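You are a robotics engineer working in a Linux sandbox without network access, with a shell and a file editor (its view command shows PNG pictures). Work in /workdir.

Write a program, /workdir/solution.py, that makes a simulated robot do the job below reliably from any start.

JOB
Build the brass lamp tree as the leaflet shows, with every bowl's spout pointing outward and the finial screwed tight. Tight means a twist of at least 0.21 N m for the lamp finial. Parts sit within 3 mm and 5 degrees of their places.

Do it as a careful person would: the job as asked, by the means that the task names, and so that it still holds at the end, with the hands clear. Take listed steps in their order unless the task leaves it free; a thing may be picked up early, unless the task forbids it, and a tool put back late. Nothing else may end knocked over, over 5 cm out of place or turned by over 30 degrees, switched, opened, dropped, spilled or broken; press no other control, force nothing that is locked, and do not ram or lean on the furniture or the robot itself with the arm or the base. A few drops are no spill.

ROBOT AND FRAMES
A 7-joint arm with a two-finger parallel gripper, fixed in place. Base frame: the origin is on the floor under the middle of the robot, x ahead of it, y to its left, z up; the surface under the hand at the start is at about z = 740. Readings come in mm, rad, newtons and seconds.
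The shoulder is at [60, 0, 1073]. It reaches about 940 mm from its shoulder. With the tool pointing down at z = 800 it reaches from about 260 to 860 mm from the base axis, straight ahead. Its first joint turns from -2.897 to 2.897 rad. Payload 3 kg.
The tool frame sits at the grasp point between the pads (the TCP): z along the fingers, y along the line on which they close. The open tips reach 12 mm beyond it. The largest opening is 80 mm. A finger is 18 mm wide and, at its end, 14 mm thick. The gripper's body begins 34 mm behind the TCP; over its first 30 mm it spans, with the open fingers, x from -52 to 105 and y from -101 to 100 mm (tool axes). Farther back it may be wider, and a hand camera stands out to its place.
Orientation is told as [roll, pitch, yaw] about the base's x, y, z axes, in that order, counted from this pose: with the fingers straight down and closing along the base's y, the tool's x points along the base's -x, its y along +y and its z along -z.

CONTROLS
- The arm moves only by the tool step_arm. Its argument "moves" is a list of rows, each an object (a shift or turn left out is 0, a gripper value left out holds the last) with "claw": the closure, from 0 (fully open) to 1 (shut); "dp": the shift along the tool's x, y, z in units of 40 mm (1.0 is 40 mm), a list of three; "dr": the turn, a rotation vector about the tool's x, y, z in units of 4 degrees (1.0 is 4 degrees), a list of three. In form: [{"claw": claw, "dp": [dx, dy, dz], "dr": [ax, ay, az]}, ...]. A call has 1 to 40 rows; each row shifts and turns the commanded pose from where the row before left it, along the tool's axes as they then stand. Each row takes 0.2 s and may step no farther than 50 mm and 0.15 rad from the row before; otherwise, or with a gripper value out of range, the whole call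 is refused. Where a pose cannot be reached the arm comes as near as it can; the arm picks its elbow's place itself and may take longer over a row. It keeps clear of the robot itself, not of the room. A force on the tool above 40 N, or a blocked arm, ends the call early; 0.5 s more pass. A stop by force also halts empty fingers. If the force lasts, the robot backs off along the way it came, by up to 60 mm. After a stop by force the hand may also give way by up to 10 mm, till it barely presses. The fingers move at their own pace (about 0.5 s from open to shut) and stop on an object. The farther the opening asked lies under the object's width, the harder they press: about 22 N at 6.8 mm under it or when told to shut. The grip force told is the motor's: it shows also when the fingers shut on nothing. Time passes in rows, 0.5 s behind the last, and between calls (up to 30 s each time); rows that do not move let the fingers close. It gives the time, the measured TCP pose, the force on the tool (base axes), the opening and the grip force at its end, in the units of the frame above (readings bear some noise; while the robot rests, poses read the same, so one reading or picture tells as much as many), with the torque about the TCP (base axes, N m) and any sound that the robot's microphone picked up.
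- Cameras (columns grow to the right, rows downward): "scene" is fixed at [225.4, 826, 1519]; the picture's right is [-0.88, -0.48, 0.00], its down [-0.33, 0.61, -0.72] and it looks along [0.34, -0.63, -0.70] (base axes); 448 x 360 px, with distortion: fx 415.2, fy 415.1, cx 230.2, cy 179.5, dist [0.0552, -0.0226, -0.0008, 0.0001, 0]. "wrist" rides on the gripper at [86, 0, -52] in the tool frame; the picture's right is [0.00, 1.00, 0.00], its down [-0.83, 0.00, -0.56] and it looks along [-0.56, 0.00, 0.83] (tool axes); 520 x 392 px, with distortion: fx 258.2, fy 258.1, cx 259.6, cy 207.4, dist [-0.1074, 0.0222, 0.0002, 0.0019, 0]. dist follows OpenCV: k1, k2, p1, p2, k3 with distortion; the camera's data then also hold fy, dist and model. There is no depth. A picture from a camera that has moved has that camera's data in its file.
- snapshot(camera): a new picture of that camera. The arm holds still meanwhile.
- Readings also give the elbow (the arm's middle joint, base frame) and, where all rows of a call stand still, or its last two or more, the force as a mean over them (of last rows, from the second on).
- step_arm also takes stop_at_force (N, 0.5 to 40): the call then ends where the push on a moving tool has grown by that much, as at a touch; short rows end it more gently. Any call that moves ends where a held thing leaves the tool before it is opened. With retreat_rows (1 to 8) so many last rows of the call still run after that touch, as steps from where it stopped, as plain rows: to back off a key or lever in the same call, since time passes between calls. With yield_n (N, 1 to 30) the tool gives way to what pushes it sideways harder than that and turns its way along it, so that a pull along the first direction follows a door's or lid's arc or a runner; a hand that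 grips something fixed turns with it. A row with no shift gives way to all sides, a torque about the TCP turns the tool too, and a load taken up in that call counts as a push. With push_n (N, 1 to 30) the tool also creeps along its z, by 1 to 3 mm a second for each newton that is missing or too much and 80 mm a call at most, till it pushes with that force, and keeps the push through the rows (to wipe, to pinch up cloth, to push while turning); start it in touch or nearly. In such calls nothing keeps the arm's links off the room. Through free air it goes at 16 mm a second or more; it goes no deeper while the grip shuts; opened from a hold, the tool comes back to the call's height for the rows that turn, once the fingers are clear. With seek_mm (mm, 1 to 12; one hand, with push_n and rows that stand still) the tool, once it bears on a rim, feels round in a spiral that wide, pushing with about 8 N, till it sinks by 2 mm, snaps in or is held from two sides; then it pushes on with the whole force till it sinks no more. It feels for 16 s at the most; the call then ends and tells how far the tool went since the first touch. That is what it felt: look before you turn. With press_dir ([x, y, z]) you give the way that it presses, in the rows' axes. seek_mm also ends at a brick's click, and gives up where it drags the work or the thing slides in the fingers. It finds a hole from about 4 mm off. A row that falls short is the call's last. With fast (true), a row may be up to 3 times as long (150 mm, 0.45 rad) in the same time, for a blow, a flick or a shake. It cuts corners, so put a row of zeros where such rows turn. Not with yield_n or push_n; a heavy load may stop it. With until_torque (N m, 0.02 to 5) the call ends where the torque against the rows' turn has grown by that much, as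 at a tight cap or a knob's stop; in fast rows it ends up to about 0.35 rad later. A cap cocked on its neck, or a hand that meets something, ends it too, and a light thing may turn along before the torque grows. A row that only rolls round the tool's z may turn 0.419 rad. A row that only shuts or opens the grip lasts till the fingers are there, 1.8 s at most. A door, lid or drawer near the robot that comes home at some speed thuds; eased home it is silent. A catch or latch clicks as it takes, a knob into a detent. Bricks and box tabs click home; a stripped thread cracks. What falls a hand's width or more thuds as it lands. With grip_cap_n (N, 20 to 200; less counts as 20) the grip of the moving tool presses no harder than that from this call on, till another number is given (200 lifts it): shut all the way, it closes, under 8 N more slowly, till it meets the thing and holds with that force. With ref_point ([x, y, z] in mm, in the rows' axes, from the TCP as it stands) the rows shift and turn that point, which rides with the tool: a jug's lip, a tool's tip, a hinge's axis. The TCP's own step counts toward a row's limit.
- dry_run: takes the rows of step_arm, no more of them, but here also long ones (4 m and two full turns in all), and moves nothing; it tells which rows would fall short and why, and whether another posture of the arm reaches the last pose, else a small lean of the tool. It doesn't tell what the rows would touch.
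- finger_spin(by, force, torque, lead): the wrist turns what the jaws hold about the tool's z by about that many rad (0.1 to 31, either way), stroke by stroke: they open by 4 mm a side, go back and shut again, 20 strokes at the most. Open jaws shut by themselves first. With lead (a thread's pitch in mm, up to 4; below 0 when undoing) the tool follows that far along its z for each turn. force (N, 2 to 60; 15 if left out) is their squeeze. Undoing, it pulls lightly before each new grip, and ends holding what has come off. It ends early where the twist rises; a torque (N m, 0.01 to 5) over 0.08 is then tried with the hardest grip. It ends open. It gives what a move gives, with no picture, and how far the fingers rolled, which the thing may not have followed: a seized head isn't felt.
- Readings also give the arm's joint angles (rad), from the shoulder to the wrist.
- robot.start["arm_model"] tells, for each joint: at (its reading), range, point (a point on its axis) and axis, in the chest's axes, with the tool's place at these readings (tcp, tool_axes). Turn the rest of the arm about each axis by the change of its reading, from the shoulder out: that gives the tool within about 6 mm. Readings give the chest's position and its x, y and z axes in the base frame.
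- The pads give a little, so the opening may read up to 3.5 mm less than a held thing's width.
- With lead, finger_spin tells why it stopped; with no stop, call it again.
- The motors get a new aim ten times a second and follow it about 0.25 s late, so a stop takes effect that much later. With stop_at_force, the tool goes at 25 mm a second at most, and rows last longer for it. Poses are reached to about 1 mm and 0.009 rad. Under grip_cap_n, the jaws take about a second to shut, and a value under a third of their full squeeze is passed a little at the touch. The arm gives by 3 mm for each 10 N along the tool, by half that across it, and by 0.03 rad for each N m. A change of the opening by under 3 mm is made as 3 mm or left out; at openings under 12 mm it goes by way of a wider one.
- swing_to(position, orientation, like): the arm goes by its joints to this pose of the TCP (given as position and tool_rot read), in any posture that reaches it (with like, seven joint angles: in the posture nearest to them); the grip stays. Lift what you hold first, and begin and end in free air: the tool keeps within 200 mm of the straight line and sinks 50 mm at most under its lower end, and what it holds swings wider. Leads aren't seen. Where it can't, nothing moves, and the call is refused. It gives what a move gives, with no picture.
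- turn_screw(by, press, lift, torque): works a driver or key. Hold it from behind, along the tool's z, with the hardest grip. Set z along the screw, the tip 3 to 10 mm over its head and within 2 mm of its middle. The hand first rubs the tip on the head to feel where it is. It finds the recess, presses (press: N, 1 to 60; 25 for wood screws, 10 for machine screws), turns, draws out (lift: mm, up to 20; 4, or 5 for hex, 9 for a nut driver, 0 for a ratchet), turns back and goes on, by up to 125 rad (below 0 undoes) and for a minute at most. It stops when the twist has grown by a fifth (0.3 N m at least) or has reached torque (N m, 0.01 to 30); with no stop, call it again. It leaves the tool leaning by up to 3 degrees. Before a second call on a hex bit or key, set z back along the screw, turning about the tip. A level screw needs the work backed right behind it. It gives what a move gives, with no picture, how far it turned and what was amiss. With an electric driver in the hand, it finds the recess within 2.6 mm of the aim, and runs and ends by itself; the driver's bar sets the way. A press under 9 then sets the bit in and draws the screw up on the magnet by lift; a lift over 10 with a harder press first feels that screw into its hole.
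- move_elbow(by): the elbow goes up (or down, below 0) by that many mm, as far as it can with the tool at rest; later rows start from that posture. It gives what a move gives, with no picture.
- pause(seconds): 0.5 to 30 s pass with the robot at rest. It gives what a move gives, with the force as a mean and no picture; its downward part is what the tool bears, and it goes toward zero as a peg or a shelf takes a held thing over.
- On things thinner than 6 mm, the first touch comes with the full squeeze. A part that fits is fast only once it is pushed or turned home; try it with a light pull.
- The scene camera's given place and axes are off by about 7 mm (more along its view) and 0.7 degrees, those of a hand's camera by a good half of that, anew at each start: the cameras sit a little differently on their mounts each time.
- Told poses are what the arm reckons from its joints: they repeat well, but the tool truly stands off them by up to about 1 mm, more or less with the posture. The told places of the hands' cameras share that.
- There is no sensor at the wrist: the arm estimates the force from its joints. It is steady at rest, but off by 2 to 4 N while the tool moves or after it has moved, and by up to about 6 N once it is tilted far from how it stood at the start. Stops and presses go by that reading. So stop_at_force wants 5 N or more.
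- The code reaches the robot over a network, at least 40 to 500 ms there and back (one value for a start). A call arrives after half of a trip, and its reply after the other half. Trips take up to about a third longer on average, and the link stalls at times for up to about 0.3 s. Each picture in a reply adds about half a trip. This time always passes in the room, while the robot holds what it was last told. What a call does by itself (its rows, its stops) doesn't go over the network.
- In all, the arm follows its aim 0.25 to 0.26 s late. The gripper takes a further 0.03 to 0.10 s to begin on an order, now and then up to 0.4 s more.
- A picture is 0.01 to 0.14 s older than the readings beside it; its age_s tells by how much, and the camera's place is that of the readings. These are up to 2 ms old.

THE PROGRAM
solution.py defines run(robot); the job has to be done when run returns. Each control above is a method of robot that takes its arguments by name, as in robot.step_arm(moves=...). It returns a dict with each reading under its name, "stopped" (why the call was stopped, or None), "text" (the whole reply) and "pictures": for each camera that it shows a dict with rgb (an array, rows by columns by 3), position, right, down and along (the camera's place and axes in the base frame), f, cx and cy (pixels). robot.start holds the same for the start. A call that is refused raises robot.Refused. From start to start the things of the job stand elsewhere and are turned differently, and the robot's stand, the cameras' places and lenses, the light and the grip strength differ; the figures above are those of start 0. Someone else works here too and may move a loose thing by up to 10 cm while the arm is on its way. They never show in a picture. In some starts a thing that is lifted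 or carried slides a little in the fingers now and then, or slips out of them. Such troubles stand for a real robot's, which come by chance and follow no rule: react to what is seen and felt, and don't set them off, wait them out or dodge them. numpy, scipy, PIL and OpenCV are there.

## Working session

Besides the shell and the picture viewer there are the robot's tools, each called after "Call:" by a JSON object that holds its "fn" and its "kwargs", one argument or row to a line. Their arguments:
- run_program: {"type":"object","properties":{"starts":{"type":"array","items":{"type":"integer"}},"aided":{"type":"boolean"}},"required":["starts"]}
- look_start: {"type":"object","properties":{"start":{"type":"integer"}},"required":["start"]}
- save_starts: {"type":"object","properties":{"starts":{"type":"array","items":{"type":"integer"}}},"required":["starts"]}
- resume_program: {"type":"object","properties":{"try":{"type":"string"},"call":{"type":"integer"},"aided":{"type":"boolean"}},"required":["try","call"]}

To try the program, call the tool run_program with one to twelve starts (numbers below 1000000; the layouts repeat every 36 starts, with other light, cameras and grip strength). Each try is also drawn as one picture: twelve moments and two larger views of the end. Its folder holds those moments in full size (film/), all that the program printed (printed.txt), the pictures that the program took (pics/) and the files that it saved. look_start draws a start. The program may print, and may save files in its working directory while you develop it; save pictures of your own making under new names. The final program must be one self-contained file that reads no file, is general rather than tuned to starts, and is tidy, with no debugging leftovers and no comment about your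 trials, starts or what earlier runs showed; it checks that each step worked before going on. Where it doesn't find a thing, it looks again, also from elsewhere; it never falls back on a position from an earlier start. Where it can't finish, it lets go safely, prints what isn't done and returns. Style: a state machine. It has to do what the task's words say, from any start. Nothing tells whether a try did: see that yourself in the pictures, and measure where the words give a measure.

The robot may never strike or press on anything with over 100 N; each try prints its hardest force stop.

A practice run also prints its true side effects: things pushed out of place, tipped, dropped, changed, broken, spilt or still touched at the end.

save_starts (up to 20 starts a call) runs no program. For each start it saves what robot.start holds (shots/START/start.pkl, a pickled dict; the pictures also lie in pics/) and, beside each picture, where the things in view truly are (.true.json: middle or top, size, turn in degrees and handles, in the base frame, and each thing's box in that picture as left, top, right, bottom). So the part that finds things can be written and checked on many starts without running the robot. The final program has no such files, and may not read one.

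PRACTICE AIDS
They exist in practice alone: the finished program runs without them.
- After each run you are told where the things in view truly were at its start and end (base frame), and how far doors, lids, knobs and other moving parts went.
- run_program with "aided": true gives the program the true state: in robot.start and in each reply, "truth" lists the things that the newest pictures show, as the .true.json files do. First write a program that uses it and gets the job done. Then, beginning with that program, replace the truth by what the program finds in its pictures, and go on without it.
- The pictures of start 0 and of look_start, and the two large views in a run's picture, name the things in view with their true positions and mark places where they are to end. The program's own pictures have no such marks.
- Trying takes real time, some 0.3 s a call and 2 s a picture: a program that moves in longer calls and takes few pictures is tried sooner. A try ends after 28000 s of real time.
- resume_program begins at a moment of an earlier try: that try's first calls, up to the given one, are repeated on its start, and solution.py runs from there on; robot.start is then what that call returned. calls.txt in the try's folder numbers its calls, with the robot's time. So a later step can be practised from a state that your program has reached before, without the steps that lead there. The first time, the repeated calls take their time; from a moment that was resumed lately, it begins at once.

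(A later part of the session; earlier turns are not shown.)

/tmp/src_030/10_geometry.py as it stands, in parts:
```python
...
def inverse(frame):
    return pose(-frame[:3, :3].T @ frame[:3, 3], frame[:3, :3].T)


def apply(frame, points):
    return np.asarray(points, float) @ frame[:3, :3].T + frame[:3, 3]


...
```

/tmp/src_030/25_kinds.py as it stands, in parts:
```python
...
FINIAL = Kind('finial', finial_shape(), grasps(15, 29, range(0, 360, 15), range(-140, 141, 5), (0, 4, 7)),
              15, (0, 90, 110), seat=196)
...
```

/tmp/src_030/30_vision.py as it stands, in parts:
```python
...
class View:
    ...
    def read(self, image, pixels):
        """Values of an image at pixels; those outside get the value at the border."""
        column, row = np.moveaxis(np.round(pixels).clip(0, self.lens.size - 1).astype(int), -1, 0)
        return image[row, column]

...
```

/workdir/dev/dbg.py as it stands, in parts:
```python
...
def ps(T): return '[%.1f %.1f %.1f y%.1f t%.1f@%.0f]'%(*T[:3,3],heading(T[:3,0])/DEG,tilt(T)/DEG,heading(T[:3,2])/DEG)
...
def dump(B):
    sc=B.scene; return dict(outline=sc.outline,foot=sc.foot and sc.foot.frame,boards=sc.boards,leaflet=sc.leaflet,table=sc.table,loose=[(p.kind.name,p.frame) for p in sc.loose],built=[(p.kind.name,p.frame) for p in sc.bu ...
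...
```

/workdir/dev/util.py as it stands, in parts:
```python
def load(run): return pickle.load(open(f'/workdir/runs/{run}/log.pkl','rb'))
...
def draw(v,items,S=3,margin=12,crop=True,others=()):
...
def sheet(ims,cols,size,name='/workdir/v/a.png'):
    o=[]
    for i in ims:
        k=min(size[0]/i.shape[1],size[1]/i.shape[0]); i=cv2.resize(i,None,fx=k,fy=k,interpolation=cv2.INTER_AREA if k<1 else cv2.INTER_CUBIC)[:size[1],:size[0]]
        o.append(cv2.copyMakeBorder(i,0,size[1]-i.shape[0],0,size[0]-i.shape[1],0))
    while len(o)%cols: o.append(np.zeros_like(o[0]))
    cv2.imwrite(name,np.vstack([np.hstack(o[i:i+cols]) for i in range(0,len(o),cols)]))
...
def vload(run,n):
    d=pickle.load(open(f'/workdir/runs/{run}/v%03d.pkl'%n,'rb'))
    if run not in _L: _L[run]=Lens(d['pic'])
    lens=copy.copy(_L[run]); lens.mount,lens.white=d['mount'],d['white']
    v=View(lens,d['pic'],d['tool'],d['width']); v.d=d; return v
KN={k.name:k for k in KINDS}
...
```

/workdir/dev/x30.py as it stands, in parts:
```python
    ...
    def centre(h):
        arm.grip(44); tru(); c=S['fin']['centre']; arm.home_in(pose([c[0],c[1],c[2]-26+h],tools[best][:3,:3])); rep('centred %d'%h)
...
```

View /workdir/runs/031_start171/film.png

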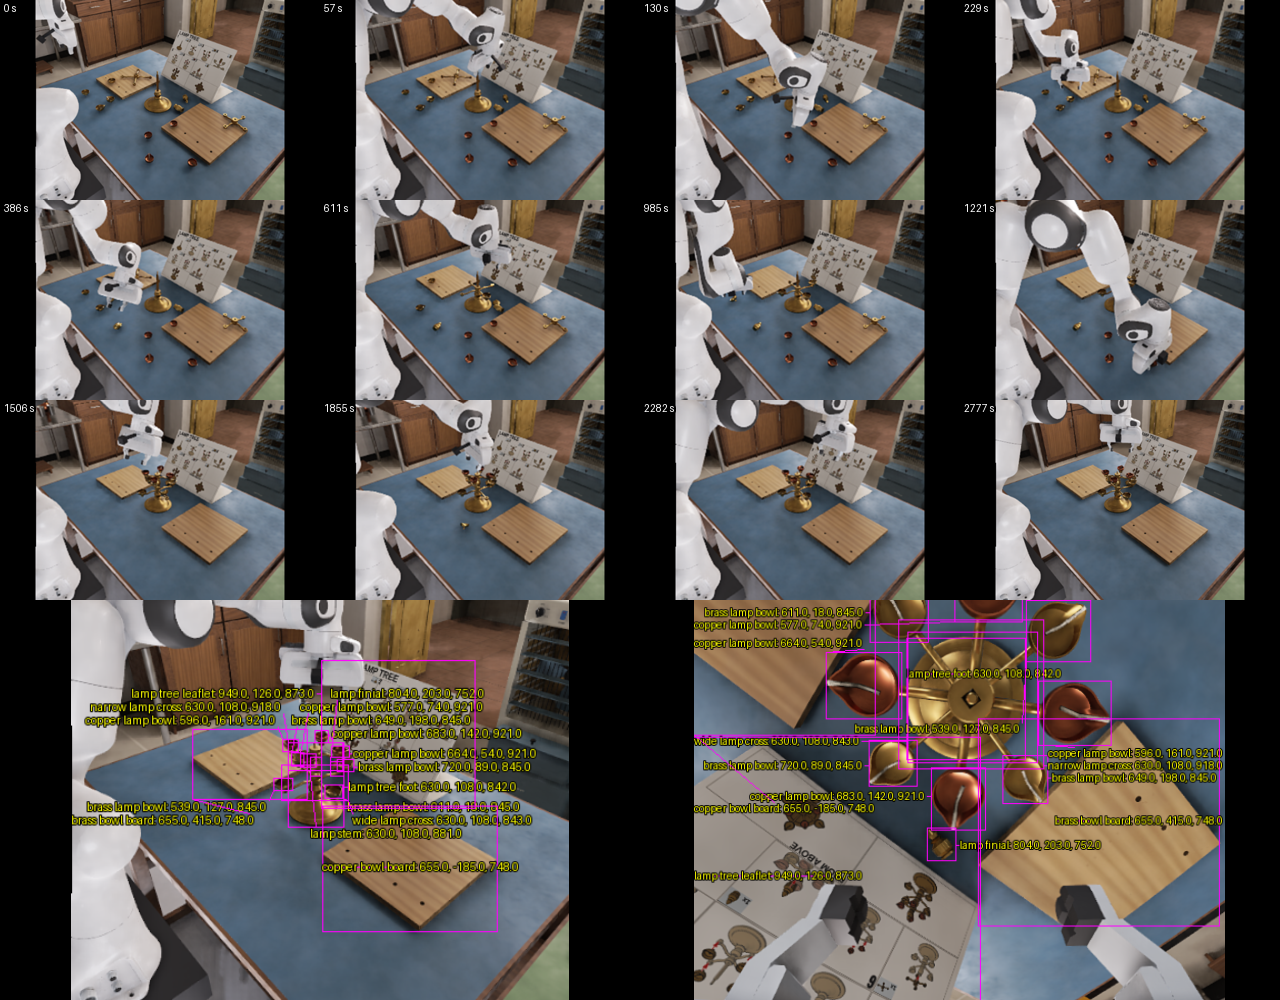

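```bash
cd /workdir; cat dev/util.py | head -80; ls runs/031_start171/pics | sed -n 270,290p; sed -n 1,60p src/20_shapes.py | head -5; grep -n "def finial_shape" -A14 src/20_shapes.py
```

```text
def load(run): return pickle.load(open(f'/workdir/runs/{run}/log.pkl','rb'))
def tool_of(e): return pose(e['position'],Rotation.from_euler('xyz',e['tool_rot']).as_matrix()@np.diag([-1.,1,-1]))
def view_of(lens,e):
    v=View(lens,e['pictures']['wrist'],tool_of(e),e['grip_width']); v.e=e; return v
def draw(v,items,S=3,margin=12,crop=True,others=()):
    im=cv2.resize((255*(v.rgb[:,:,::-1]/255)**0.8).astype(np.uint8),None,fx=S,fy=S,interpolation=cv2.INTER_CUBIC); U=[np.zeros((0,2))]
    for sh,T in items:
        u=v.project(apply(T,v.outline(sh,T,v.depths(others) if others else None)[0]))[0]; U.append(u)
        for p in u: cv2.circle(im,tuple(np.round(((p+0.5)*S-0.5)*8).astype(int)),7,(0,255,0),-1,cv2.LINE_AA,3)
    U=np.vstack(U)
    if crop and len(U):
        lo=np.maximum((U.min(0)-margin)*S,0).astype(int); hi=((U.max(0)+margin)*S).astype(int); im=im[lo[1]:hi[1],lo[0]:hi[0]]
    return im
def sheet(ims,cols,size,name='/workdir/v/a.png'):
    o=[]
    for i in ims:
        k=min(size[0]/i.shape[1],size[1]/i.shape[0]); i=cv2.resize(i,None,fx=k,fy=k,interpolation=cv2.INTER_AREA if k<1 else cv2.INTER_CUBIC)[:size[1],:size[0]]
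        o.append(cv2.copyMakeBorder(i,0,size[1]-i.shape[0],0,size[0]-i.shape[1],0))
    while len(o)%cols: o.append(np.zeros_like(o[0]))
    cv2.imwrite(name,np.vstack([np.hstack(o[i:i+cols]) for i in range(0,len(o),cols)]))
def ps(T):
    z=T[:3,2]; return '[%.1f %.1f %.1f yaw %.1f tilt %.1f@%.0f]'%(*T[:3,3],heading(T[:3,0])/DEG,tilt(T)/DEG,heading(z)/DEG)
def dps(A,B):
    return 'd%s r%s'%((A[:3,3]-B[:3,3]).round(1),(turn_vector(A[:3,:3]@B[:3,:3].T)/DEG).round(1))
_L={}
def vload(run,n):
    d=pickle.load(open(f'/workdir/runs/{run}/v%03d.pkl'%n,'rb'))
    if run not in _L: _L[run]=Lens(d['pic'])
    lens=copy.copy(_L[run]); lens.mount,lens.white=d['mount'],d['white']
    v=View(lens,d['pic'],d['tool'],d['width']); v.d=d; return v
KN={k.name:k for k in KINDS}
TN={'wide cross':'wide lamp cross','narrow cross':'narrow lamp cross','stem':'lamp stem','finial':'lamp finial','brass bowl':'brass lamp bowl','copper bowl':'copper lamp bowl'}
def scene_of(d):
    s=Scene(); s.outline,s.boards,s.leaflet,s.table=d['outline'],d['boards'],d['leaflet'],d['table']
    s.foot=Part(FOOT,d['foot']) if d['foot'] is not None else None
    s.loose=[Part(KN[n],f) for n,f in d['loose']]; s.built=[Part(KN[n],f) for n,f in d['built']]; s.furnish(); return s
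def centre(kind,T):
    p=kind.shape.points; return apply(T,(p.min(0)+p.max(0))/2)
def true_of(truth,kind,T):
    c=centre(kind,T); ts=[t for t in truth or [] if t['name']==TN[kind.name]]
    if not ts: return None
    t=min(ts,key=lambda t:np.linalg.norm(np.array(t['centre'])-c))
    return t if np.linalg.norm(np.array(t['centre'])-c)<25 else None
def terr(truth,kind,T):
    t=true_of(truth,kind,T)
    if t is None: return None
    per=90 if isinstance(kind,Cross) else 360
    return centre(kind,T)-t['centre'], wrap(heading(T[:3,0])/DEG-(t['yaw']-90),per) if kind.symmetry else 0, tilt(T)/DEG, t.get('tilt',0)
def pics_of(run):
    import glob; return sorted(int(f[-7:-4]) for f in glob.glob(f'/workdir/runs/{run}/v[0-9][0-9][0-9].pkl'))
1363_wrist.png
1367_wrist.json
1367_wrist.png
1370_wrist.json
1370_wrist.png
1375_wrist.json
1375_wrist.png
1379_wrist.json
1379_wrist.png
1382_wrist.json
1382_wrist.png
1386_wrist.json
1386_wrist.png
1389_wrist.json
1389_wrist.png
1392_wrist.json
1392_wrist.png
1395_wrist.json
1395_wrist.png
1398_wrist.json
1398_wrist.png
# --------------------------------------------------------------------------
# Shapes of the things, as convex pieces plus the creases that show on them.
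# --------------------------------------------------------------------------
SHOULDER, ROD_TOP = 90.0, 204.0     # heights on the foot
RING_TOP, PEG = 12.0, 10.0          # height of a cross's rings, length of a bowl's peg
137:def finial_shape():
138-    return Shape([lathe((12.4, 0), (12.4, 3), (9.5, 5)),
139-                  lathe((9.5, 5), (14.5, 9), (14.5, 20.3), (7.7, 27)),
140-                  lathe((7.7, 27), (11, 29.6), (5.3, 31.6), count=24),
141-                  lathe((5.3, 31.6), (8, 38.4), (4.4, 46), (0.4, 52), count=20)],
142-                 [(circle(12.4, 0), -EZ)])
143-
144-
145-def finger_shape(width):
146-    """Both fingers in the tool frame, at an opening."""
147-    pieces = [cuboid((-9, 0, -6.5), (9, 14.4, 11)),
148-              np.vstack([cuboid((-9, 8, -6.5), (9, 15.7, -6)), cuboid((-10.5, 16, -23), (10.5, 25.3, -22))]),
149-              cuboid((-10.5, 1, -36), (10.5, 25.3, -20))]
150-    edges = np.array([[(8.6, 13.17, 9.91), (5.76, 2.17, 11.71)], [(8.91, 14.31, 8.05), (9.02, 14.35, -5.34)],
151-                      [(9.14, 16.44, -7.45), (10.34, 24.56, -21.51)], [(10.48, 25.31, -24.08), (10.56, 25.21, -30.2)],
```

```bash
cd /workdir/dev; cat lib.py; cat > /tmp/t1.py <<'E'
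exec(open('lib.py').read())
run='031_start171'
ims=[]
for n in (137,138,139,140,141,142):
    v=vload(run,n); d=v.d
    it=[]
    if d.get('held'): it=[(KN[d['held'][0]].shape if isinstance(d['held'],tuple) else FINIAL.shape, v.tool@d['grip'])] if 'grip' in d else []
    print(n,d.keys() if n==137 else '', ps(v.tool), v.width)
    ims.append(draw(v,it,S=2,crop=False))
sheet(ims,3,(640,482))
E
python3 /tmp/t1.py
```

```text
import glob,pickle,json,sys,time,os
for _f in sorted(glob.glob('/workdir/src/*.py')): exec(compile(open(_f).read(),_f,'exec'))
np.set_printoptions(suppress=True,linewidth=200)
exec(open('/workdir/dev/util.py').read())
137 dict_keys(['pic', 'tool', 'width', 'mount', 'white', 'state', 'truth', 'held', 'scene']) [367.0 96.1 805.3 yaw 19.6 tilt 154.4@-160] 45.1
138  [366.7 96.2 816.3 yaw 19.6 tilt 154.0@-160] 28.1
139  [670.5 142.9 993.3 yaw -103.6 tilt 115.6@-101] 28.1
140  [694.1 118.5 1006.0 yaw -119.9 tilt 120.3@-116] 28.1
141  [632.6 119.1 1019.1 yaw -120.3 tilt 120.6@-116] 45.9
142  [625.4 84.6 1024.6 yaw -100.0 tilt 159.2@80] 45.9
```

View /workdir/v/a.png

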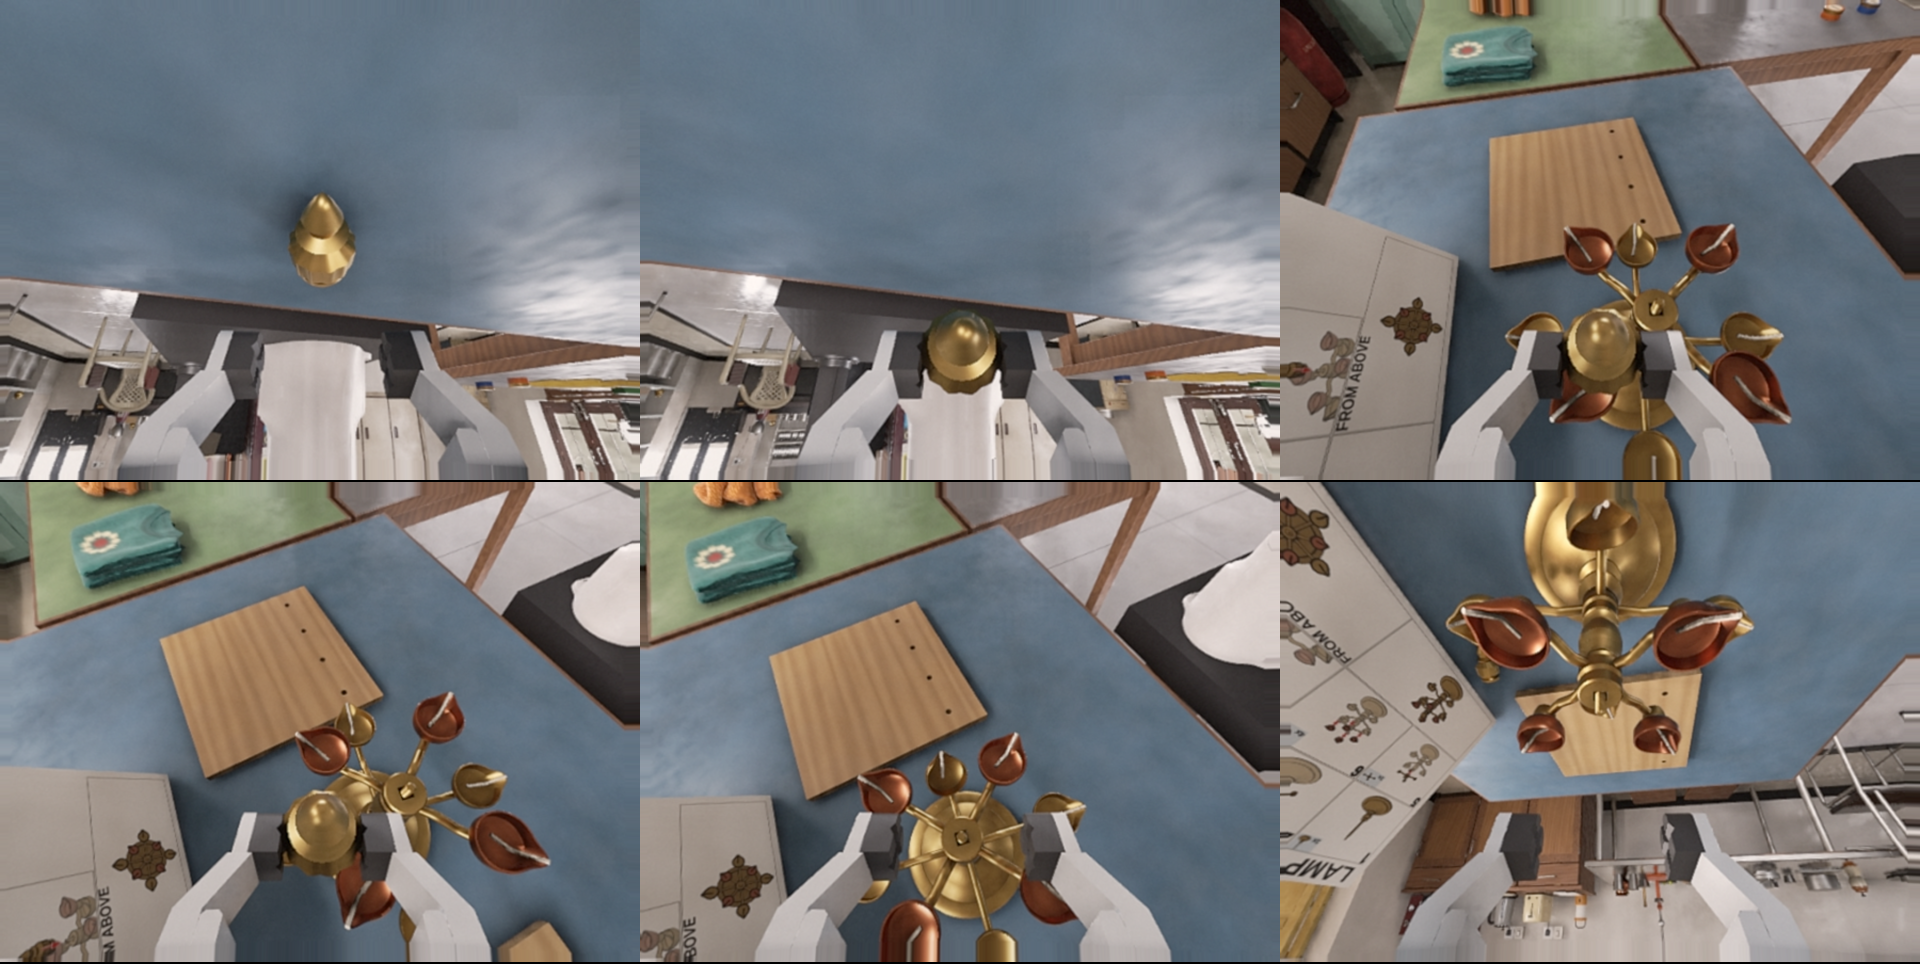

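```bash
cd /workdir/dev; cat > /tmp/t1.py <<'E'
exec(open('lib.py').read())
run='031_start171'
ims=[]
for n in (137,138,139,140):
    v=vload(run,n); d=v.d
    print(n, d['held'] and (d['held'][0], ps(d['held'][1])))
    t=[t for t in d['truth'] or [] if 'finial' in t['name']]
    print('   ',t and {k:t[0][k] for k in t[0] if k in('centre','tilt','yaw','size')})
    if d['held']:
        T=v.tool@d['held'][1]; print('   believed centre',centre(FINIAL,T).round(1), ps(T))
        if t: print('   true centre in tool',apply(inverse(v.tool),np.array(t[0]['centre'],float)).round(1),'believed',apply(inverse(v.tool),centre(FINIAL,T)).round(1))
        ims.append(draw(v,[(FINIAL.shape,T)],S=6,margin=25))
sheet(ims,3,(600,600))
E
python3 /tmp/t1.py; cat ../src/30_vision.py
```

```text
137 None
    {'centre': [374.0, 99.0, 755.0], 'size': [29.0, 29.0, 52.0], 'yaw': -70.0, 'tilt': 90}
138 ('finial', '[-13.6 0.3 14.3 yaw -0.2 tilt 115.9@0]')
    {'centre': [373.0, 99.0, 809.0], 'size': [29.0, 29.0, 52.0], 'yaw': -71.0, 'tilt': 90}
   believed centre [373.9  98.4 809.4] [349.4 89.7 809.4 yaw -129.5 tilt 90.0@20]
   true centre in tool [ 9.4 -0.5  3.6] believed [9.8 0.3 2.9]
139 ('finial', '[-16.9 0.2 21.7 yaw 0.3 tilt 115.5@-1]')
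    {'centre': [669.0, 136.0, 1000.0], 'size': [29.0, 29.0, 52.0], 'yaw': 91.0, 'tilt': 1}
   believed centre [668.2 130.8 994.7] [668.3 130.8 968.7 yaw -101.6 tilt 0.3@-149]
   true centre in tool [ 9.1 -0.   3.5] believed [ 6.6 -0.2 10.5]
140 ('finial', '[-26.7 0.7 28.4 yaw -0.4 tilt 120.5@-2]')
    {'centre': [691.0, 112.0, 1012.0], 'size': [29.0, 29.0, 52.0], 'yaw': 76.0, 'tilt': 5}
   believed centre [689.7 108.5 994.6] [689.5 108.4 968.6 yaw -116.6 tilt 0.3@17]
   true centre in tool [ 8.8 -0.4  3.2] believed [-4.3 -0.2 15.2]
# --------------------------------------------------------------------------
# Pictures of the hand's camera, and fitting shapes to the edges in them.
# --------------------------------------------------------------------------
CAMERA_IN_TOOL = pose((86.45, 0, -52), turn(-34.2 * DEG * EY) @ turn(90 * DEG * EZ))
OPPONENT_COLOURS = np.array([[0.3, 0, 1], [0.4, 1, -1], [0.3, -1, 0]], np.float32)
TINTS = {       # as lines in the plane of log(red / green) and log(green / blue), which shadows leave alone
    'cloth': [(-0.35, -0.28), (-0.12, -0.09)],
    'grey': [(0, 0), (0.04, 0.05)],
    'wood': [(0.14, 0.2), (0.19, 0.36), (0.27, 0.36)],
    'brass': [(0.1, 0.42), (0.32, 0.6), (0.5, 1.0), (0.6, 1.6)],
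    'copper': [(0.3, 0.15), (0.68, 0.42), (1.5, 0.6)]}


@functools.cache
def tint_tables():
    """For each tint, how much the points of that plane belong to it; in steps of 0.01 from -0.6."""
    plane = np.moveaxis(np.mgrid[:256, :256], 0, -1) / 100 - 0.6
    lines = [np.vstack([np.linspace(a, b, 40) for a, b in zip(line, line[1:])]) for line in TINTS.values()]
    away = np.array([np.linalg.norm(plane[:, :, None] - line, axis=-1).min(-1) for line in lines])
    shares = np.exp((away.min(0) - away) / 0.02)
    return dict(zip(TINTS, (shares / shares.sum(0) * np.exp(-(away / 0.25) ** 4)).astype(np.float32)))


def painted(size, patches, ground=0.0):
    """An image of convex patches, given as corners and a value."""
    image = np.full(tuple(size)[::-1], ground, np.float32)
    for corners, value in patches:
        cv2.fillConvexPoly(image, np.round(corners * 16).astype(np.int32), float(value), shift=4)
    return image


class Lens:
    """Straightens a camera's pictures, and knows how the camera really sits on its mount."""
    BORDER = np.array([40, 29])

    def __init__(self, picture):
        rows, columns = picture['rgb'].shape[:2]
        self.size = np.array([columns, rows]) + 2 * self.BORDER
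        self.focus, self.centre = picture['f'], self.BORDER + [picture['cx'], picture['cy']]
        bent = np.array([[picture['f'], 0, picture['cx']], [0, picture['fy'], picture['cy']], [0, 0, 1]])
        self.matrix = np.array([[self.focus, 0, self.centre[0]], [0, self.focus, self.centre[1]], [0, 0, 1]])
        self.maps = cv2.initUndistortRectifyMap(bent, np.array(picture['dist'], float), None, self.matrix,
                                                tuple(self.size.tolist()), cv2.CV_32FC1)
        self.covered = (self.maps[0] > 2) & (self.maps[0] < columns - 3) & (self.maps[1] > 2) & (self.maps[1] < rows - 3)
        self.covered[[0, -1]] = self.covered[:, [0, -1]] = False
        self.mount, self.white = np.eye(4), np.zeros(2)


class View:
    def __init__(self, lens, picture, tool, width):
        self.lens, self.width = lens, width
        axes = np.array([picture['right'], picture['down'], picture['along']]).T
        self.tool = pose(tool[:3, 3], Rotation.from_matrix(axes).as_matrix() @ CAMERA_IN_TOOL[:3, :3].T)
        self.rgb = cv2.remap(picture['rgb'].astype(np.float32), *lens.maps, cv2.INTER_CUBIC,
                             borderMode=cv2.BORDER_REPLICATE).clip(0, 255)
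        self.colour = cv2.GaussianBlur(self.rgb @ OPPONENT_COLOURS, (0, 0), 0.6)
        self.fingers, self.finger_edges = finger_shape(width)
        self.mask_fingers()

    @property
    def camera(self):
        return self.tool @ CAMERA_IN_TOOL @ self.lens.mount

    @property
    def steepness(self):
        """For each pixel, the sine of the angle by which it looks down."""
        rows, columns = (np.mgrid[:self.lens.size[1], :self.lens.size[0]] - self.lens.centre[::-1, None, None]) / self.lens.focus
        right, down, along = -self.camera[2, :3]
        return np.maximum((right * columns + down * rows + along) / np.sqrt(columns ** 2 + rows ** 2 + 1), 0).astype(np.float32)

    @property
    def chroma(self):
        return -np.diff(np.log(cv2.GaussianBlur(self.rgb, (0, 0), 0.7) + 8))

    def tints(self):
        red, green = np.moveaxis(np.round((self.chroma - self.lens.white + 0.6) * 100).clip(0, 255).astype(int), -1, 0)
        return {name: table[red, green] for name, table in tint_tables().items()}

    def mask_fingers(self):
        fingers = cv2.dilate(self.silhouette(self.fingers, self.tool), np.ones((5, 5), np.uint8))
        self.usable = self.lens.covered & (fingers == 0)

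    def at_width(self, width):
        """The same view with the fingers at another opening, to tell what they would hide."""
        view = copy.copy(self)
        view.fingers = finger_shape(width)[0]
        view.mask_fingers()
        return view

    def project(self, points):
        """Pixels and depths of points of the base frame."""
        seen = apply(inverse(self.camera), points)
        depth = np.maximum(seen[..., 2], 5)
        return seen[..., :2] / depth[..., None] * self.lens.focus + self.lens.centre, depth

    def read(self, image, pixels):
        """Values of an image at pixels; those outside get the value at the border."""
        column, row = np.moveaxis(np.round(pixels).clip(0, self.lens.size - 1).astype(int), -1, 0)
        return image[row, column]

    def hulls(self, shape, frame):
        """For each convex piece in front of the camera: its outline's corners and its depth."""
        pixels, depth = self.project(apply(frame, shape.points))
        for piece in shape.pieces:
            if depth[piece].min() > 5:
                yield cv2.convexHull(pixels[piece].astype(np.float32))[:, 0], depth[piece].mean()

    def silhouette(self, shape, frame):
        return painted(self.lens.size, [(corners, 1) for corners, _ in self.hulls(shape, frame)])

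    def free(self, things, margin=2):
        """The pixels that neither the fingers nor these (shape, pose) pairs take up."""
        taken = painted(self.lens.size, [(corners, 1) for thing in things for corners, _ in self.hulls(*thing)])
        return self.usable & (cv2.dilate(taken, np.ones((2 * margin + 1,) * 2, np.uint8)) == 0)

    def depths(self, things):
        """Rough depth picture of (shape, pose) pairs."""
        hulls = sorted((hull for thing in things for hull in self.hulls(*thing)), key=lambda hull: -hull[1])
        return cv2.erode(painted(self.lens.size, hulls, 1e4), np.ones((3, 3), np.uint8))

    def outline(self, shape, frame, others=None):
        """Points along the shape's visible edges, in its own frame, with their normals in the picture."""
        pixels, depth = self.project(apply(frame, shape.points))
        loops = [piece[cv2.convexHull(pixels[piece].astype(np.float32), returnPoints=False)[:, 0]]
                 for piece in shape.pieces if depth[piece].min() > 5]
        on_hull = sum(map(len, loops))
        lines = [shape.points[np.r_[loop, loop[0]]] for loop in loops] + shape.marks(apply(inverse(frame), self.camera[:3, 3]))
        if not lines:
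            return np.zeros((0, 3)), np.zeros((0, 2))
        starts, ends = np.concatenate([line[:-1] for line in lines]), np.concatenate([line[1:] for line in lines])
        steps = self.project(apply(frame, ends))[0] - self.project(apply(frame, starts))[0]
        lengths = np.linalg.norm(steps, axis=1).clip(1e-6, 900)
        run = np.cumsum(lengths)
        stops = np.arange(1.2, run[-1], 2.5)
        side = np.searchsorted(run, stops)
        back = ((run[side] - stops) / lengths[side])[:, None]
        own = starts[side] * back + ends[side] * (1 - back)
        normals = unit(steps[side])[:, ::-1] * [1, -1]
        pixels, depth = self.project(apply(frame, own))
        past_fingers = np.abs(apply(inverse(self.tool) @ frame, own)[:, 1]) < (self.width / 2 + 1.5 if shape.pieces else np.inf)
        visible = self.read(self.usable, pixels) | (past_fingers & self.read(self.lens.covered, pixels))
        if loops:
            nearest = self.read(self.depths([(shape, frame)]), pixels + 2.6 * normals * (side < on_hull)[:, None])
            visible &= nearest > np.where(side < on_hull, 5e3, depth - 22)
        if others is not None:
            visible &= self.read(others, pixels) > depth - 3
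        return own[visible], normals[visible]

    def edges(self, pixels, normals, reach):
        """The best edge along each normal within about reach pixels, and how sharp it is (0 to 1)."""
        steps = np.arange(-np.ceil(reach * 2) - 2, np.ceil(reach * 2) + 3) / 2
        lines = pixels[:, None] + steps[:, None] * normals[:, None]
        aside = (normals[:, ::-1] * [1, -1])[:, None]
        profile = sum(cv2.remap(self.colour, (lines + k * aside).astype(np.float32), None, cv2.INTER_CUBIC)
                      for k in (-1, 0, 1)) / 3
        slope = np.linalg.norm(profile[:, 2:] - profile[:, :-2], axis=2)
        before, here, after, steps = slope[:, :-2], slope[:, 1:-1], slope[:, 2:], steps[2:-2]
        sharp = (here / (here + 8)) ** 2 * ((here >= before) & (here > after))
        best = np.arange(len(pixels)), (sharp * np.exp(-(steps / reach) ** 2)).argmax(1)
        before, here, after = before[best], here[best], after[best]
        offset = steps[best[1]] + np.clip((after - before) / np.maximum(2 * here - before - after, 1e-6), -1, 1) / 4
        return offset, sharp[best]

    def measure(self, shape, frame, reach, others=None):
        """Edge points in the base frame, how far off the picture shows them (pixels), their weights,
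        and how many pixels they move along their normals for a mm along each base axis."""
        own, normals = self.outline(shape, frame, others)
        points = apply(frame, own)
        if not len(points):
            return points, np.zeros(0), np.zeros(0), points
        pixels, depth = self.project(points)
        offset, weight = self.edges(pixels, normals, reach)
        outward = ((pixels - self.lens.centre) * normals).sum(1)
        rate = np.c_[normals * self.lens.focus, -outward] / depth[:, None] @ self.camera[:3, :3].T
        return points, offset, weight, rate


def robust_step(slopes, offsets, weights, reach, trust, strayed):
    """Least squares that outliers don't sway. Trust is the prior's information, strayed the way gone from it."""
    step, scale = np.zeros(slopes.shape[1]), max(0.4, reach / 4)
    for _ in range(8):
        weighted = slopes.T * (0.25 * weights / (scale ** 2 + (offsets - slopes @ step) ** 2))
        step = np.linalg.solve(weighted @ slopes + trust, weighted @ offsets - trust @ strayed)
    return step


def fit(shape, guess, views, spread, reaches=(6, 4, 3, 2, 1.5), others=(), axes=np.eye(3)):
    """Moves a shape onto the edges in the views. Spread tells how far the guess may be off, along (mm) and
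    about (degrees) the axes. Gives the pose and the share of the outline that the pictures bear out."""
    both = np.kron(np.eye(2), axes)
    trust = both @ np.diag((np.array(spread) * [1, 1, 1, DEG, DEG, DEG]) ** -2.0) @ both.T
    hiding = [view.depths(others) if others else None for view in views]
    frame, support = guess, 0.0
    for reach in reaches:
        found = [view.measure(shape, frame, reach, hidden) for view, hidden in zip(views, hiding)]
        points, offsets, weights, rates = map(np.concatenate, zip(*found))
        if len(points) < 20:
            return frame, 0.0
        pivot = apply(frame, shape.middle)
        slopes = np.c_[rates, np.cross(points - pivot, rates)]
        strayed = np.r_[pivot - apply(guess, shape.middle), turn_vector(frame[:3, :3] @ guess[:3, :3].T)]
        step = robust_step(slopes, offsets, weights, reach, trust, strayed)
        frame = shifted(turned(frame, step[3:], pivot), step[:3])
        support = np.mean(np.minimum(weights / 0.4, 1) * np.exp(-((offsets - slopes @ step) / 0.8) ** 2))
    return frame, support


def best_fit(shape, guesses, *arguments):
    return max((fit(shape, guess, *arguments) for guess in guesses), key=lambda result: result[1])


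def calibrate(lens, finger_views, foot_views=(), foot=None, reaches=(4, 3, 2, 1.5, 1.5)):
    """Finds how the camera sits on its mount from the fingers, and from the foot, whose pose it refines."""
    trust = np.diag(np.array([5, 5, 5, DEG, DEG, DEG, 20, 20, 2, 20 * DEG]) ** -2.0)
    for reach in reaches:
        rows = []
        for view in [*finger_views, *foot_views]:
            on_foot = view in foot_views
            shape, frame = (FOOT_SHAPE, foot) if on_foot else (view.finger_edges, view.tool)
            points, offsets, weights, rates = view.measure(shape, frame, reach)
            camera = view.camera
            by_mount = -np.c_[rates @ camera[:3, :3], np.cross(points - camera[:3, 3], rates) @ camera[:3, :3]]
            by_foot = np.c_[rates, np.cross(points - frame[:3, 3], rates)[:, 2]] * on_foot
            rows.append((np.c_[by_mount, by_foot], offsets, weights))
        strayed = np.r_[lens.mount[:3, 3], turn_vector(lens.mount[:3, :3]), np.zeros(4)]
        step = robust_step(*map(np.concatenate, zip(*rows)), reach, trust, strayed)
        lens.mount = lens.mount @ pose(step[:3], turn(step[3:6]))
        if foot_views:
            foot = shifted(foot @ spin(step[9]), step[6:9])
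    for view in [*finger_views, *foot_views]:
        view.mask_fingers()
    view = finger_views[0]
    lens.white = np.median(view.chroma[(view.silhouette(view.fingers, view.tool) > 0) & lens.covered
                                       & (view.rgb.mean(2) > 90)], axis=0)
    return foot
```

View /workdir/v/a.png

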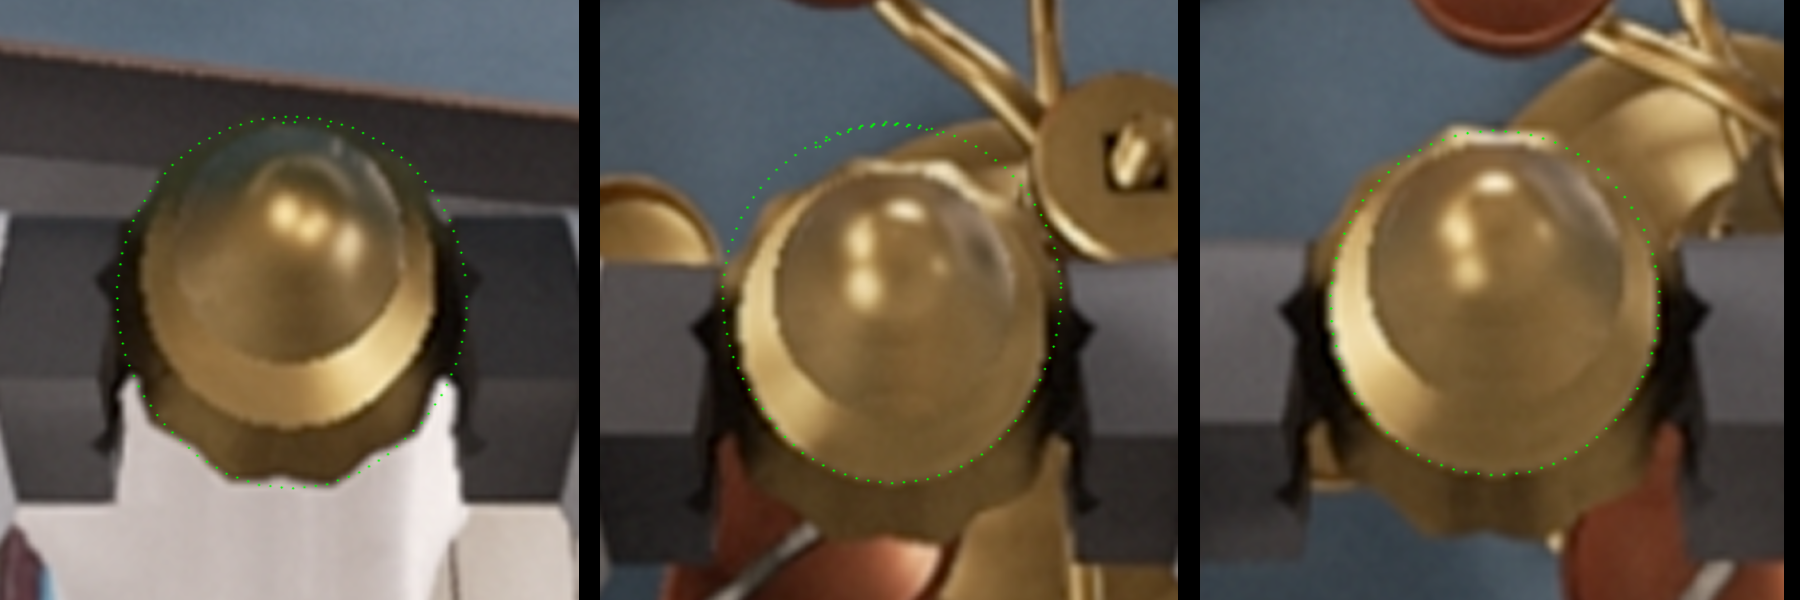

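```bash
cd /workdir; sed -n 1,145p src/20_shapes.py; cat dev/mkd.sh; cat dev/debug*.py 2>/dev/null | head -120; ls dev
```

```text
# --------------------------------------------------------------------------
# Shapes of the things, as convex pieces plus the creases that show on them.
# --------------------------------------------------------------------------
SHOULDER, ROD_TOP = 90.0, 204.0     # heights on the foot
RING_TOP, PEG = 12.0, 10.0          # height of a cross's rings, length of a bowl's peg


def circle(radius, z, count=32):
    angles = np.arange(count + 1) * 2 * np.pi / count
    radius *= 1 + (np.pi / count) ** 2 / 3
    return np.c_[radius * np.cos(angles), radius * np.sin(angles), np.full(count + 1, z)]


def square(half, z):
    return np.array([[1, 1, 0], [-1, 1, 0], [-1, -1, 0], [1, -1, 0], [1, 1, 0]]) * half + EZ * z


def lathe(*profile, count=32):
    return np.vstack([circle(radius, z, count)[:-1] for radius, z in profile])


def tube(start, end, radius):
    """A round bar between two points of the xz plane."""
    start, end = np.array([start[0], 0, start[1]]), np.array([end[0], 0, end[1]])
    along = unit(end - start)
    ring = circle(radius, 0, 10)[:-1] @ np.array([np.cross(EY, along), EY, along])
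    return np.vstack([start + ring, end + ring])


def cuboid(low, high):
    return np.array(list(itertools.product(*zip(low, high))), float)


class Shape:
    def __init__(self, pieces, creases=()):
        """Creases are pairs of a polyline and the way it faces (None: seen from all sides)."""
        self.points, self.creases = np.vstack(pieces or [line for line, _ in creases]), creases
        ends = np.cumsum([0] + [len(piece) for piece in pieces])
        self.pieces = [np.arange(a, b) for a, b in zip(ends, ends[1:])]
        self.middle = (self.points.min(0) + self.points.max(0)) / 2
        self.radius = np.linalg.norm(self.points - self.middle, axis=1).max()

    def marks(self, eye):
        """The lines that show within the outline, seen from a point of the shape's frame."""
        return [line for line, facing in self.creases if facing is None or unit(eye - line.mean(0)) @ facing > 0.15]

    @functools.cache
    def skin(self, spacing=4.0):
        """Points spread over the surface."""
        spread = []
        for piece in self.pieces:
            points = self.points[piece]
            for a, b, c in points[ConvexHull(points).simplices]:
                count = int(np.linalg.norm([b - a, c - a, c - b], axis=1).max() / (0.75 * spacing)) + 1
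                u, v = np.mgrid[:count + 1, :count + 1].reshape(2, -1, 1) / count
                spread.append((a + u * (b - a) + v * (c - a))[(u + v)[:, 0] <= 1])
        spread = np.vstack(spread)
        spread = spread[np.argsort(-np.linalg.norm(spread - self.middle, axis=1))]
        return spread[np.unique(np.round(spread / spacing), axis=0, return_index=True)[1]]


@functools.cache
def rod_shape(bottom):
    """The foot's rod, as far as it stands over a height."""
    thread = lathe((2.8, max(bottom, 186)), (2.8, ROD_TOP - 1), (2, ROD_TOP), count=12)
    if bottom > 180:
        return Shape([thread])
    corners = [(np.array([corner + (bottom + 5) * EZ, corner + 180 * EZ]), unit(corner)) for corner in square(3.95, 0)[:4]]
    return Shape([thread, np.vstack([square(4, bottom), square(4, 182.5), square(2.3, 188.5)])], corners)


def foot_shape():
    rod = rod_shape(SHOULDER)
    base = [lathe((73.1, 7.3), (73.1, 8.3), (55, 16), (19, 48), count=48), lathe((10, 52), (19, 74), (11, 84)),
            lathe((15, 87.5), (15, SHOULDER)), cuboid((-4, -4, 84), (4, 4, SHOULDER + 3))]
    return Shape(base + [rod.points[piece] for piece in rod.pieces], rod.creases + [(circle(15, SHOULDER), EZ)])


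def cross_shape(span, height, bends, hole_turn):
    pieces = [lathe((13.1, 0), (13.1, height), count=24), lathe((13, 10), (14.3, 12), (13, 14), count=24)]
    creases = [(circle(13, height), EZ), (apply(spin(hole_turn), square(4.15, height)), EZ)]
    path = [(12, 5), (bends[0], 8.8), (bends[1], 3.9), (span - 7, 5.8)]
    for quarter in range(4):
        arm = spin(quarter * np.pi / 2)
        ring = arm @ pose((span, 0, 0))
        pieces += [apply(arm, tube(a, b, 3.05)) for a, b in zip(path, path[1:])]
        pieces += [apply(ring, lathe((7.6, 0.7), (9, 10), (9, RING_TOP), count=20))]
        creases += [(apply(ring, circle(9, RING_TOP, 20)), EZ), (apply(ring, circle(4.2, RING_TOP - 1, 16)), EZ)]
    return Shape(pieces, creases)


class BowlShape(Shape):
    """The origin is the tip of the peg, and the spout points along x."""
    HEIGHTS = np.array([10, 12, 15, 19, 24, 26.8])
    WICK_RADIUS = 1.35

    def __init__(self, radii, spout):
        self.radii, self.spout, rim = np.array(radii), spout, radii[-1]
        start, knee, tip = (-3.3, 2.7, 16.5), (0.52 * rim, 0, 17.7), (rim + spout - 1.3, 0, 28.2)
        self.wick = [np.linspace(start, knee, 9), np.linspace(knee, tip, 11)[:-1]]
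        sectors = [(-12, -6, 0, 6, 12), (12, 20), (20, 30), (30, 45), (-12, -20), (-20, -30), (-30, -45)]
        pieces = [lathe(*zip(radii, self.HEIGHTS)), lathe((2.4, 0), (3.9, 2), (3.9, PEG + 1), count=16),
                  tube(self.wick[1][6, ::2], tip[::2], self.WICK_RADIUS)]
        pieces += [np.vstack([self.meridian(a * DEG) for a in sector] + [[12 * EZ, 26 * EZ]]) for sector in sectors]
        self.lip = np.array([self.meridian(a * DEG)[-1] for a in range(9, 352, 6)])
        inner_lip = self.lip + 1.2 * np.cross(EZ, unit(np.gradient(self.lip, axis=0))) + 0.2 * EZ
        along = unit(np.subtract(tip, knee))
        wick_end = apply(pose(tip, np.c_[np.cross(EY, along), EY, along]), circle(self.WICK_RADIUS, 0, 8))
        super().__init__(pieces, [(inner_lip, EZ), (wick_end, along)])

    def meridian(self, angle):
        bulge = self.spout * np.exp(-(wrap(angle) / (19 * DEG)) ** 2) * ((self.HEIGHTS - PEG) / 17) ** 1.7
        return (self.radii + bulge)[:, None] * level(angle) + self.HEIGHTS[:, None] * EZ

    def marks(self, eye):
        lines = super().marks(eye)
        if unit(eye - 27 * EZ)[2] > 0.15:
            near = unit(self.lip * [1, 1, 0]) @ unit(eye - 27 * EZ) > 0.3
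            lines += [pair for pair, both in zip(np.stack([self.lip[:-1], self.lip[1:]], 1), near[:-1] & near[1:]) if both]
            for run in self.wick:
                rays = eye - run
                at_rim = run + rays * (27 - run[:, 2:]) / rays[:, 2:]
                room = self.radii[-1] - 2 + self.spout * np.exp(-(heading(at_rim.T) / (19 * DEG)) ** 2)
                aside = unit(np.cross(run[-1] - run[0], rays[0])) * self.WICK_RADIUS
                shown = run[np.linalg.norm(at_rim[:, :2], axis=1) < room]
                lines += [shown + aside, shown - aside] if len(shown) > 1 else []
        return lines


def stem_shape():
    return Shape([lathe((13, 0), (14, 2), (10, 7.3)),
                  lathe((10, 7.3), (14.6, 15), (16, 25), (14.6, 35), (10, 42.7)),
                  lathe((10, 42.7), (14, 48), (13, 50))],
                 [(circle(radius, z), side) for radius in (13, 6.75) for z, side in ((0, -EZ), (50, EZ))])


def finial_shape():
    return Shape([lathe((12.4, 0), (12.4, 3), (9.5, 5)),
                  lathe((9.5, 5), (14.5, 9), (14.5, 20.3), (7.7, 27)),
                  lathe((7.7, 27), (11, 29.6), (5.3, 31.6), count=24),
                  lathe((5.3, 31.6), (8, 38.4), (4.4, 46), (0.4, 52), count=20)],
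                 [(circle(12.4, 0), -EZ)])


def finger_shape(width):
#!/bin/bash
cd /workdir; cat src/*.py dev/dbg.py $1 > solution.py; python -m pyflakes solution.py 2>/dev/null | grep -v redefinition; python -c "import solution"
ba.py
bowls.pkl
c1.py
c2.py
c3.py
c4.py
c5.py
c6.py
c7.py
c8.py
core0.py
dbg.py
ds.py
e1.py
e2.py
e3.py
e4.py
e5.py
ed.py
f1.pkl
f1.py
f2.pkl
f2.py
f3.py
f4.py
f5.py
h1.py
h10.py
h11.py
h2.py
h3.py
h4.py
h5.py
h6.py
h7.py
h8.py
h9.py
held.pkl
k1.py
k10.py
k11.py
k12.py
k13.py
k14.py
k2.py
k3.py
k4.py
k5.py
k6.py
k7.py
k9.py
kin.py
lg
lib.py
lp.py
m1.py
m2.py
m3.py
m4.py
m5.py
m6.py
mk.sh
mkd.sh
mont.py
old_builder.py
p0.py
pl.py
s1.py
s2.py
s3.py
s4.py
s5.py
state_38.pkl
t1.py
t10.py
t11.py
t12.py
t13.py
t2.py
t3.py
t4.py
t5.py
t6.py
t7.py
top.py
upright.pkl
util.py
why.py
x1.py
x2.py
x3.py
x30.py
x31.py
x3b.py
x4.py
xc.py
xh.py
xlib.py
y1.py
y2.py
```

```bash
cd /workdir/dev; cat dbg.py | head -70; cat > n1.py <<'E'
# collect in-hand views with truth
exec(open('lib.py').read())
import re
items=[]
for run in sorted(glob.glob('/workdir/runs/0[23]*_start*')):
    run=os.path.basename(run)
    if int(run[:3])<24 or not os.path.exists(f'/workdir/runs/{run}/log.txt'): continue
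    for n in sorted({int(m) for m in re.findall(r' feel v(\d+)',open(f'/workdir/runs/{run}/log.txt').read())}):
        try: d=pickle.load(open(f'/workdir/runs/{run}/v%03d.pkl'%n,'rb'))
        except Exception as e: continue
        if d['held']: items.append((run,n,d['held'][0],d['state']))
pickle.dump(items,open('inhand.pkl','wb'))
print(collections.Counter(i[2] for i in items))
E
python3 n1.py
```

```text
# ---- logging harness
import pickle,time,traceback
np.set_printoptions(suppress=True,linewidth=200,precision=1)
def say(*a): print(*a,file=open('log.txt','a'))
def ps(T): return '[%.1f %.1f %.1f y%.1f t%.1f@%.0f]'%(*T[:3,3],heading(T[:3,0])/DEG,tilt(T)/DEG,heading(T[:3,2])/DEG)
def dps(A,B): return 'd%s r%s'%((A[:3,3]-B[:3,3]).round(1),(turn_vector(A[:3,:3]@B[:3,:3].T)/DEG).round(1))
def ts(T): return 'L%d/%d'%(np.arccos(min(1,-T[2,2]))/DEG*np.sign(T[2,0]+1e-6),abs(np.arcsin(T[2,1]))/DEG)
class G: pics=0; calls=0; clock=0; B=None; state=''; hist=[]
class Spy:
    def __init__(s,r): s.r=r; s.start=r.start; s.Refused=r.Refused
    def __getattr__(s,n):
        f=getattr(s.r,n)
        def call(**k):
            G.calls+=1
            try: r=f(**k)
            except s.Refused as e: say('     refused',n,str(e)[:90]); raise
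            if n=='snapshot':
                B=G.B; G.pics+=1
                d=dict(pic=r['pictures']['wrist'],tool=B.arm.tool,width=B.arm.width,mount=B.arm.lens.mount,white=B.arm.lens.white,state=G.state,truth=r.get('truth'),held=B.pilot.held and (B.pilot.held.kind.name,B.pilot.grip),scene=dump(B))
                pickle.dump(d,open('v%03d.pkl'%G.pics,'wb')); G.truth=r.get('truth')
            else:
                G.clock=r['clock']; G.last=r
                if r['stopped']: say('     STOP',n,'c%d'%G.calls,r['stopped'].replace('the force on the tool changed by as much as was asked','touch').split(';')[0][:90],r['wrist_force'])
                for key in r:
                    if key not in s.start and key not in('truth','pictures','fingers rolled','strokes') and 'mean' not in key and 'joints allow' not in key and not key.startswith('stopped'): say('     ',key,':',str(r[key])[:200])
                if n=='finger_spin': say('     SPIN',k,r['stopped'],r.get('fingers rolled'),r.get('strokes'),r['position'],r['clock'])
            return r
        return call
def dump(B):
    sc=B.scene; return dict(outline=sc.outline,foot=sc.foot and sc.foot.frame,boards=sc.boards,leaflet=sc.leaflet,table=sc.table,loose=[(p.kind.name,p.frame) for p in sc.loose],built=[(p.kind.name,p.frame) for p in sc.built],start={k:v for k,v in B.arm.robot.start.items() if k not in('pictures','truth')})
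def _state(name):
    f=getattr(Builder,name)
    def g(s):
        G.state=name; t0=time.process_time(); n0=G.pics; c0=G.calls; L0=list(s.scene.loose)
        if name=='choose': pickle.dump(dict(dump(s),mount=s.arm.lens.mount,white=s.arm.lens.white,ahead=s.ahead,tight=s.tight,inspected=s.inspected,claw=s.arm.claw),open('state_%d.pkl'%G.calls,'wb'))
        try: nxt=f(s)
        except BaseException as e:
            say('%4d c%d %s !! %r'%(G.clock,c0,name,e))
            if not isinstance(e,(Trouble,GiveUp)): say(traceback.format_exc())
            raise
        x=''; m=s.move
        if name=='examine': x=' '.join('%s %s s%.2f'%(p.kind.name,ps(p.frame),p.support) for p in s.scene.loose if p not in L0) or '-'
        if name=='sight_foot': x=ps(s.scene.foot.frame)
        if nxt and nxt.__name__=='pick': x+=' %s %s cost %.1f %s w%d own %.1f to %s'%(m.part.kind.name,ps(m.part.frame),m.cost,ts(m.part.frame@m.hold.tool),m.hold.width,m.hold.cost,'lamp' if m.places[0].base else 'table')
        if name=='pick': x+=' w %.1f F%.0f'%(s.arm.width,G.last['gripper_force'])
        if name=='carry': x=' %s %s slide %d cost %.1f'%(ps(s.place.frame),ts(s.tool_at(0)),s.slide,s.place.cost)
        if name=='aim': x=' %s'%ps(s.place.frame)
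        if name=='lower' and s.pilot.held: x=' short %.1f F %s'%(s.short_by(),G.last['wrist_force'])
        say('%4d c%d %s v%s cpu%.0f'%(G.clock,c0,name,'%d-%d'%(n0+1,G.pics) if G.pics>n0 else '',time.process_time()-t0),x); G.hist.append(name)
        if DEV_STOP and DEV_STOP(s,name): return None
        return nxt
    g.__name__=name; setattr(Builder,name,g)
for _n in 'calibrate survey sight_foot examine choose pick carry aim lower adjust release check_table check_lamp inspect check_finial screw finish recover'.split(): _state(_n)
_fif=find_in_fingers
def find_in_fingers(kind,grip,view,sag):
    f,s=_fif(kind,grip,view,sag); m=pose(kind.shape.middle); say('       feel v%d'%G.pics,dps(f@m,view.tool@grip@m),'s%.2f'%s); return f,s
_settle=settle
def settle(scene,kind,guess,views,*a,**k):
    p=_settle(scene,kind,guess,views,*a,**k)
    if G.state!='examine': say('       settle v%d'%G.pics,kind.name,dps(p.frame,guess),'s%.2f'%p.support)
    return p
def _base(f):
    def g(scene,part,views,held=()):
        r=f(scene,part,views,held)
        if G.state=='aim' or r[1]<0.4: say('       base v%d'%G.pics,part.kind.name,dps(r[0],part.frame),'s%.2f'%r[1])
        return r
    return g
find_rod,find_cross=_base(find_rod),_base(find_cross)
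_fol=find_on_lamp
def find_on_lamp(scene,part,views):
Counter({'brass bowl': 476, 'copper bowl': 419, 'finial': 199, 'stem': 98, 'wide cross': 93, 'narrow cross': 81})
```

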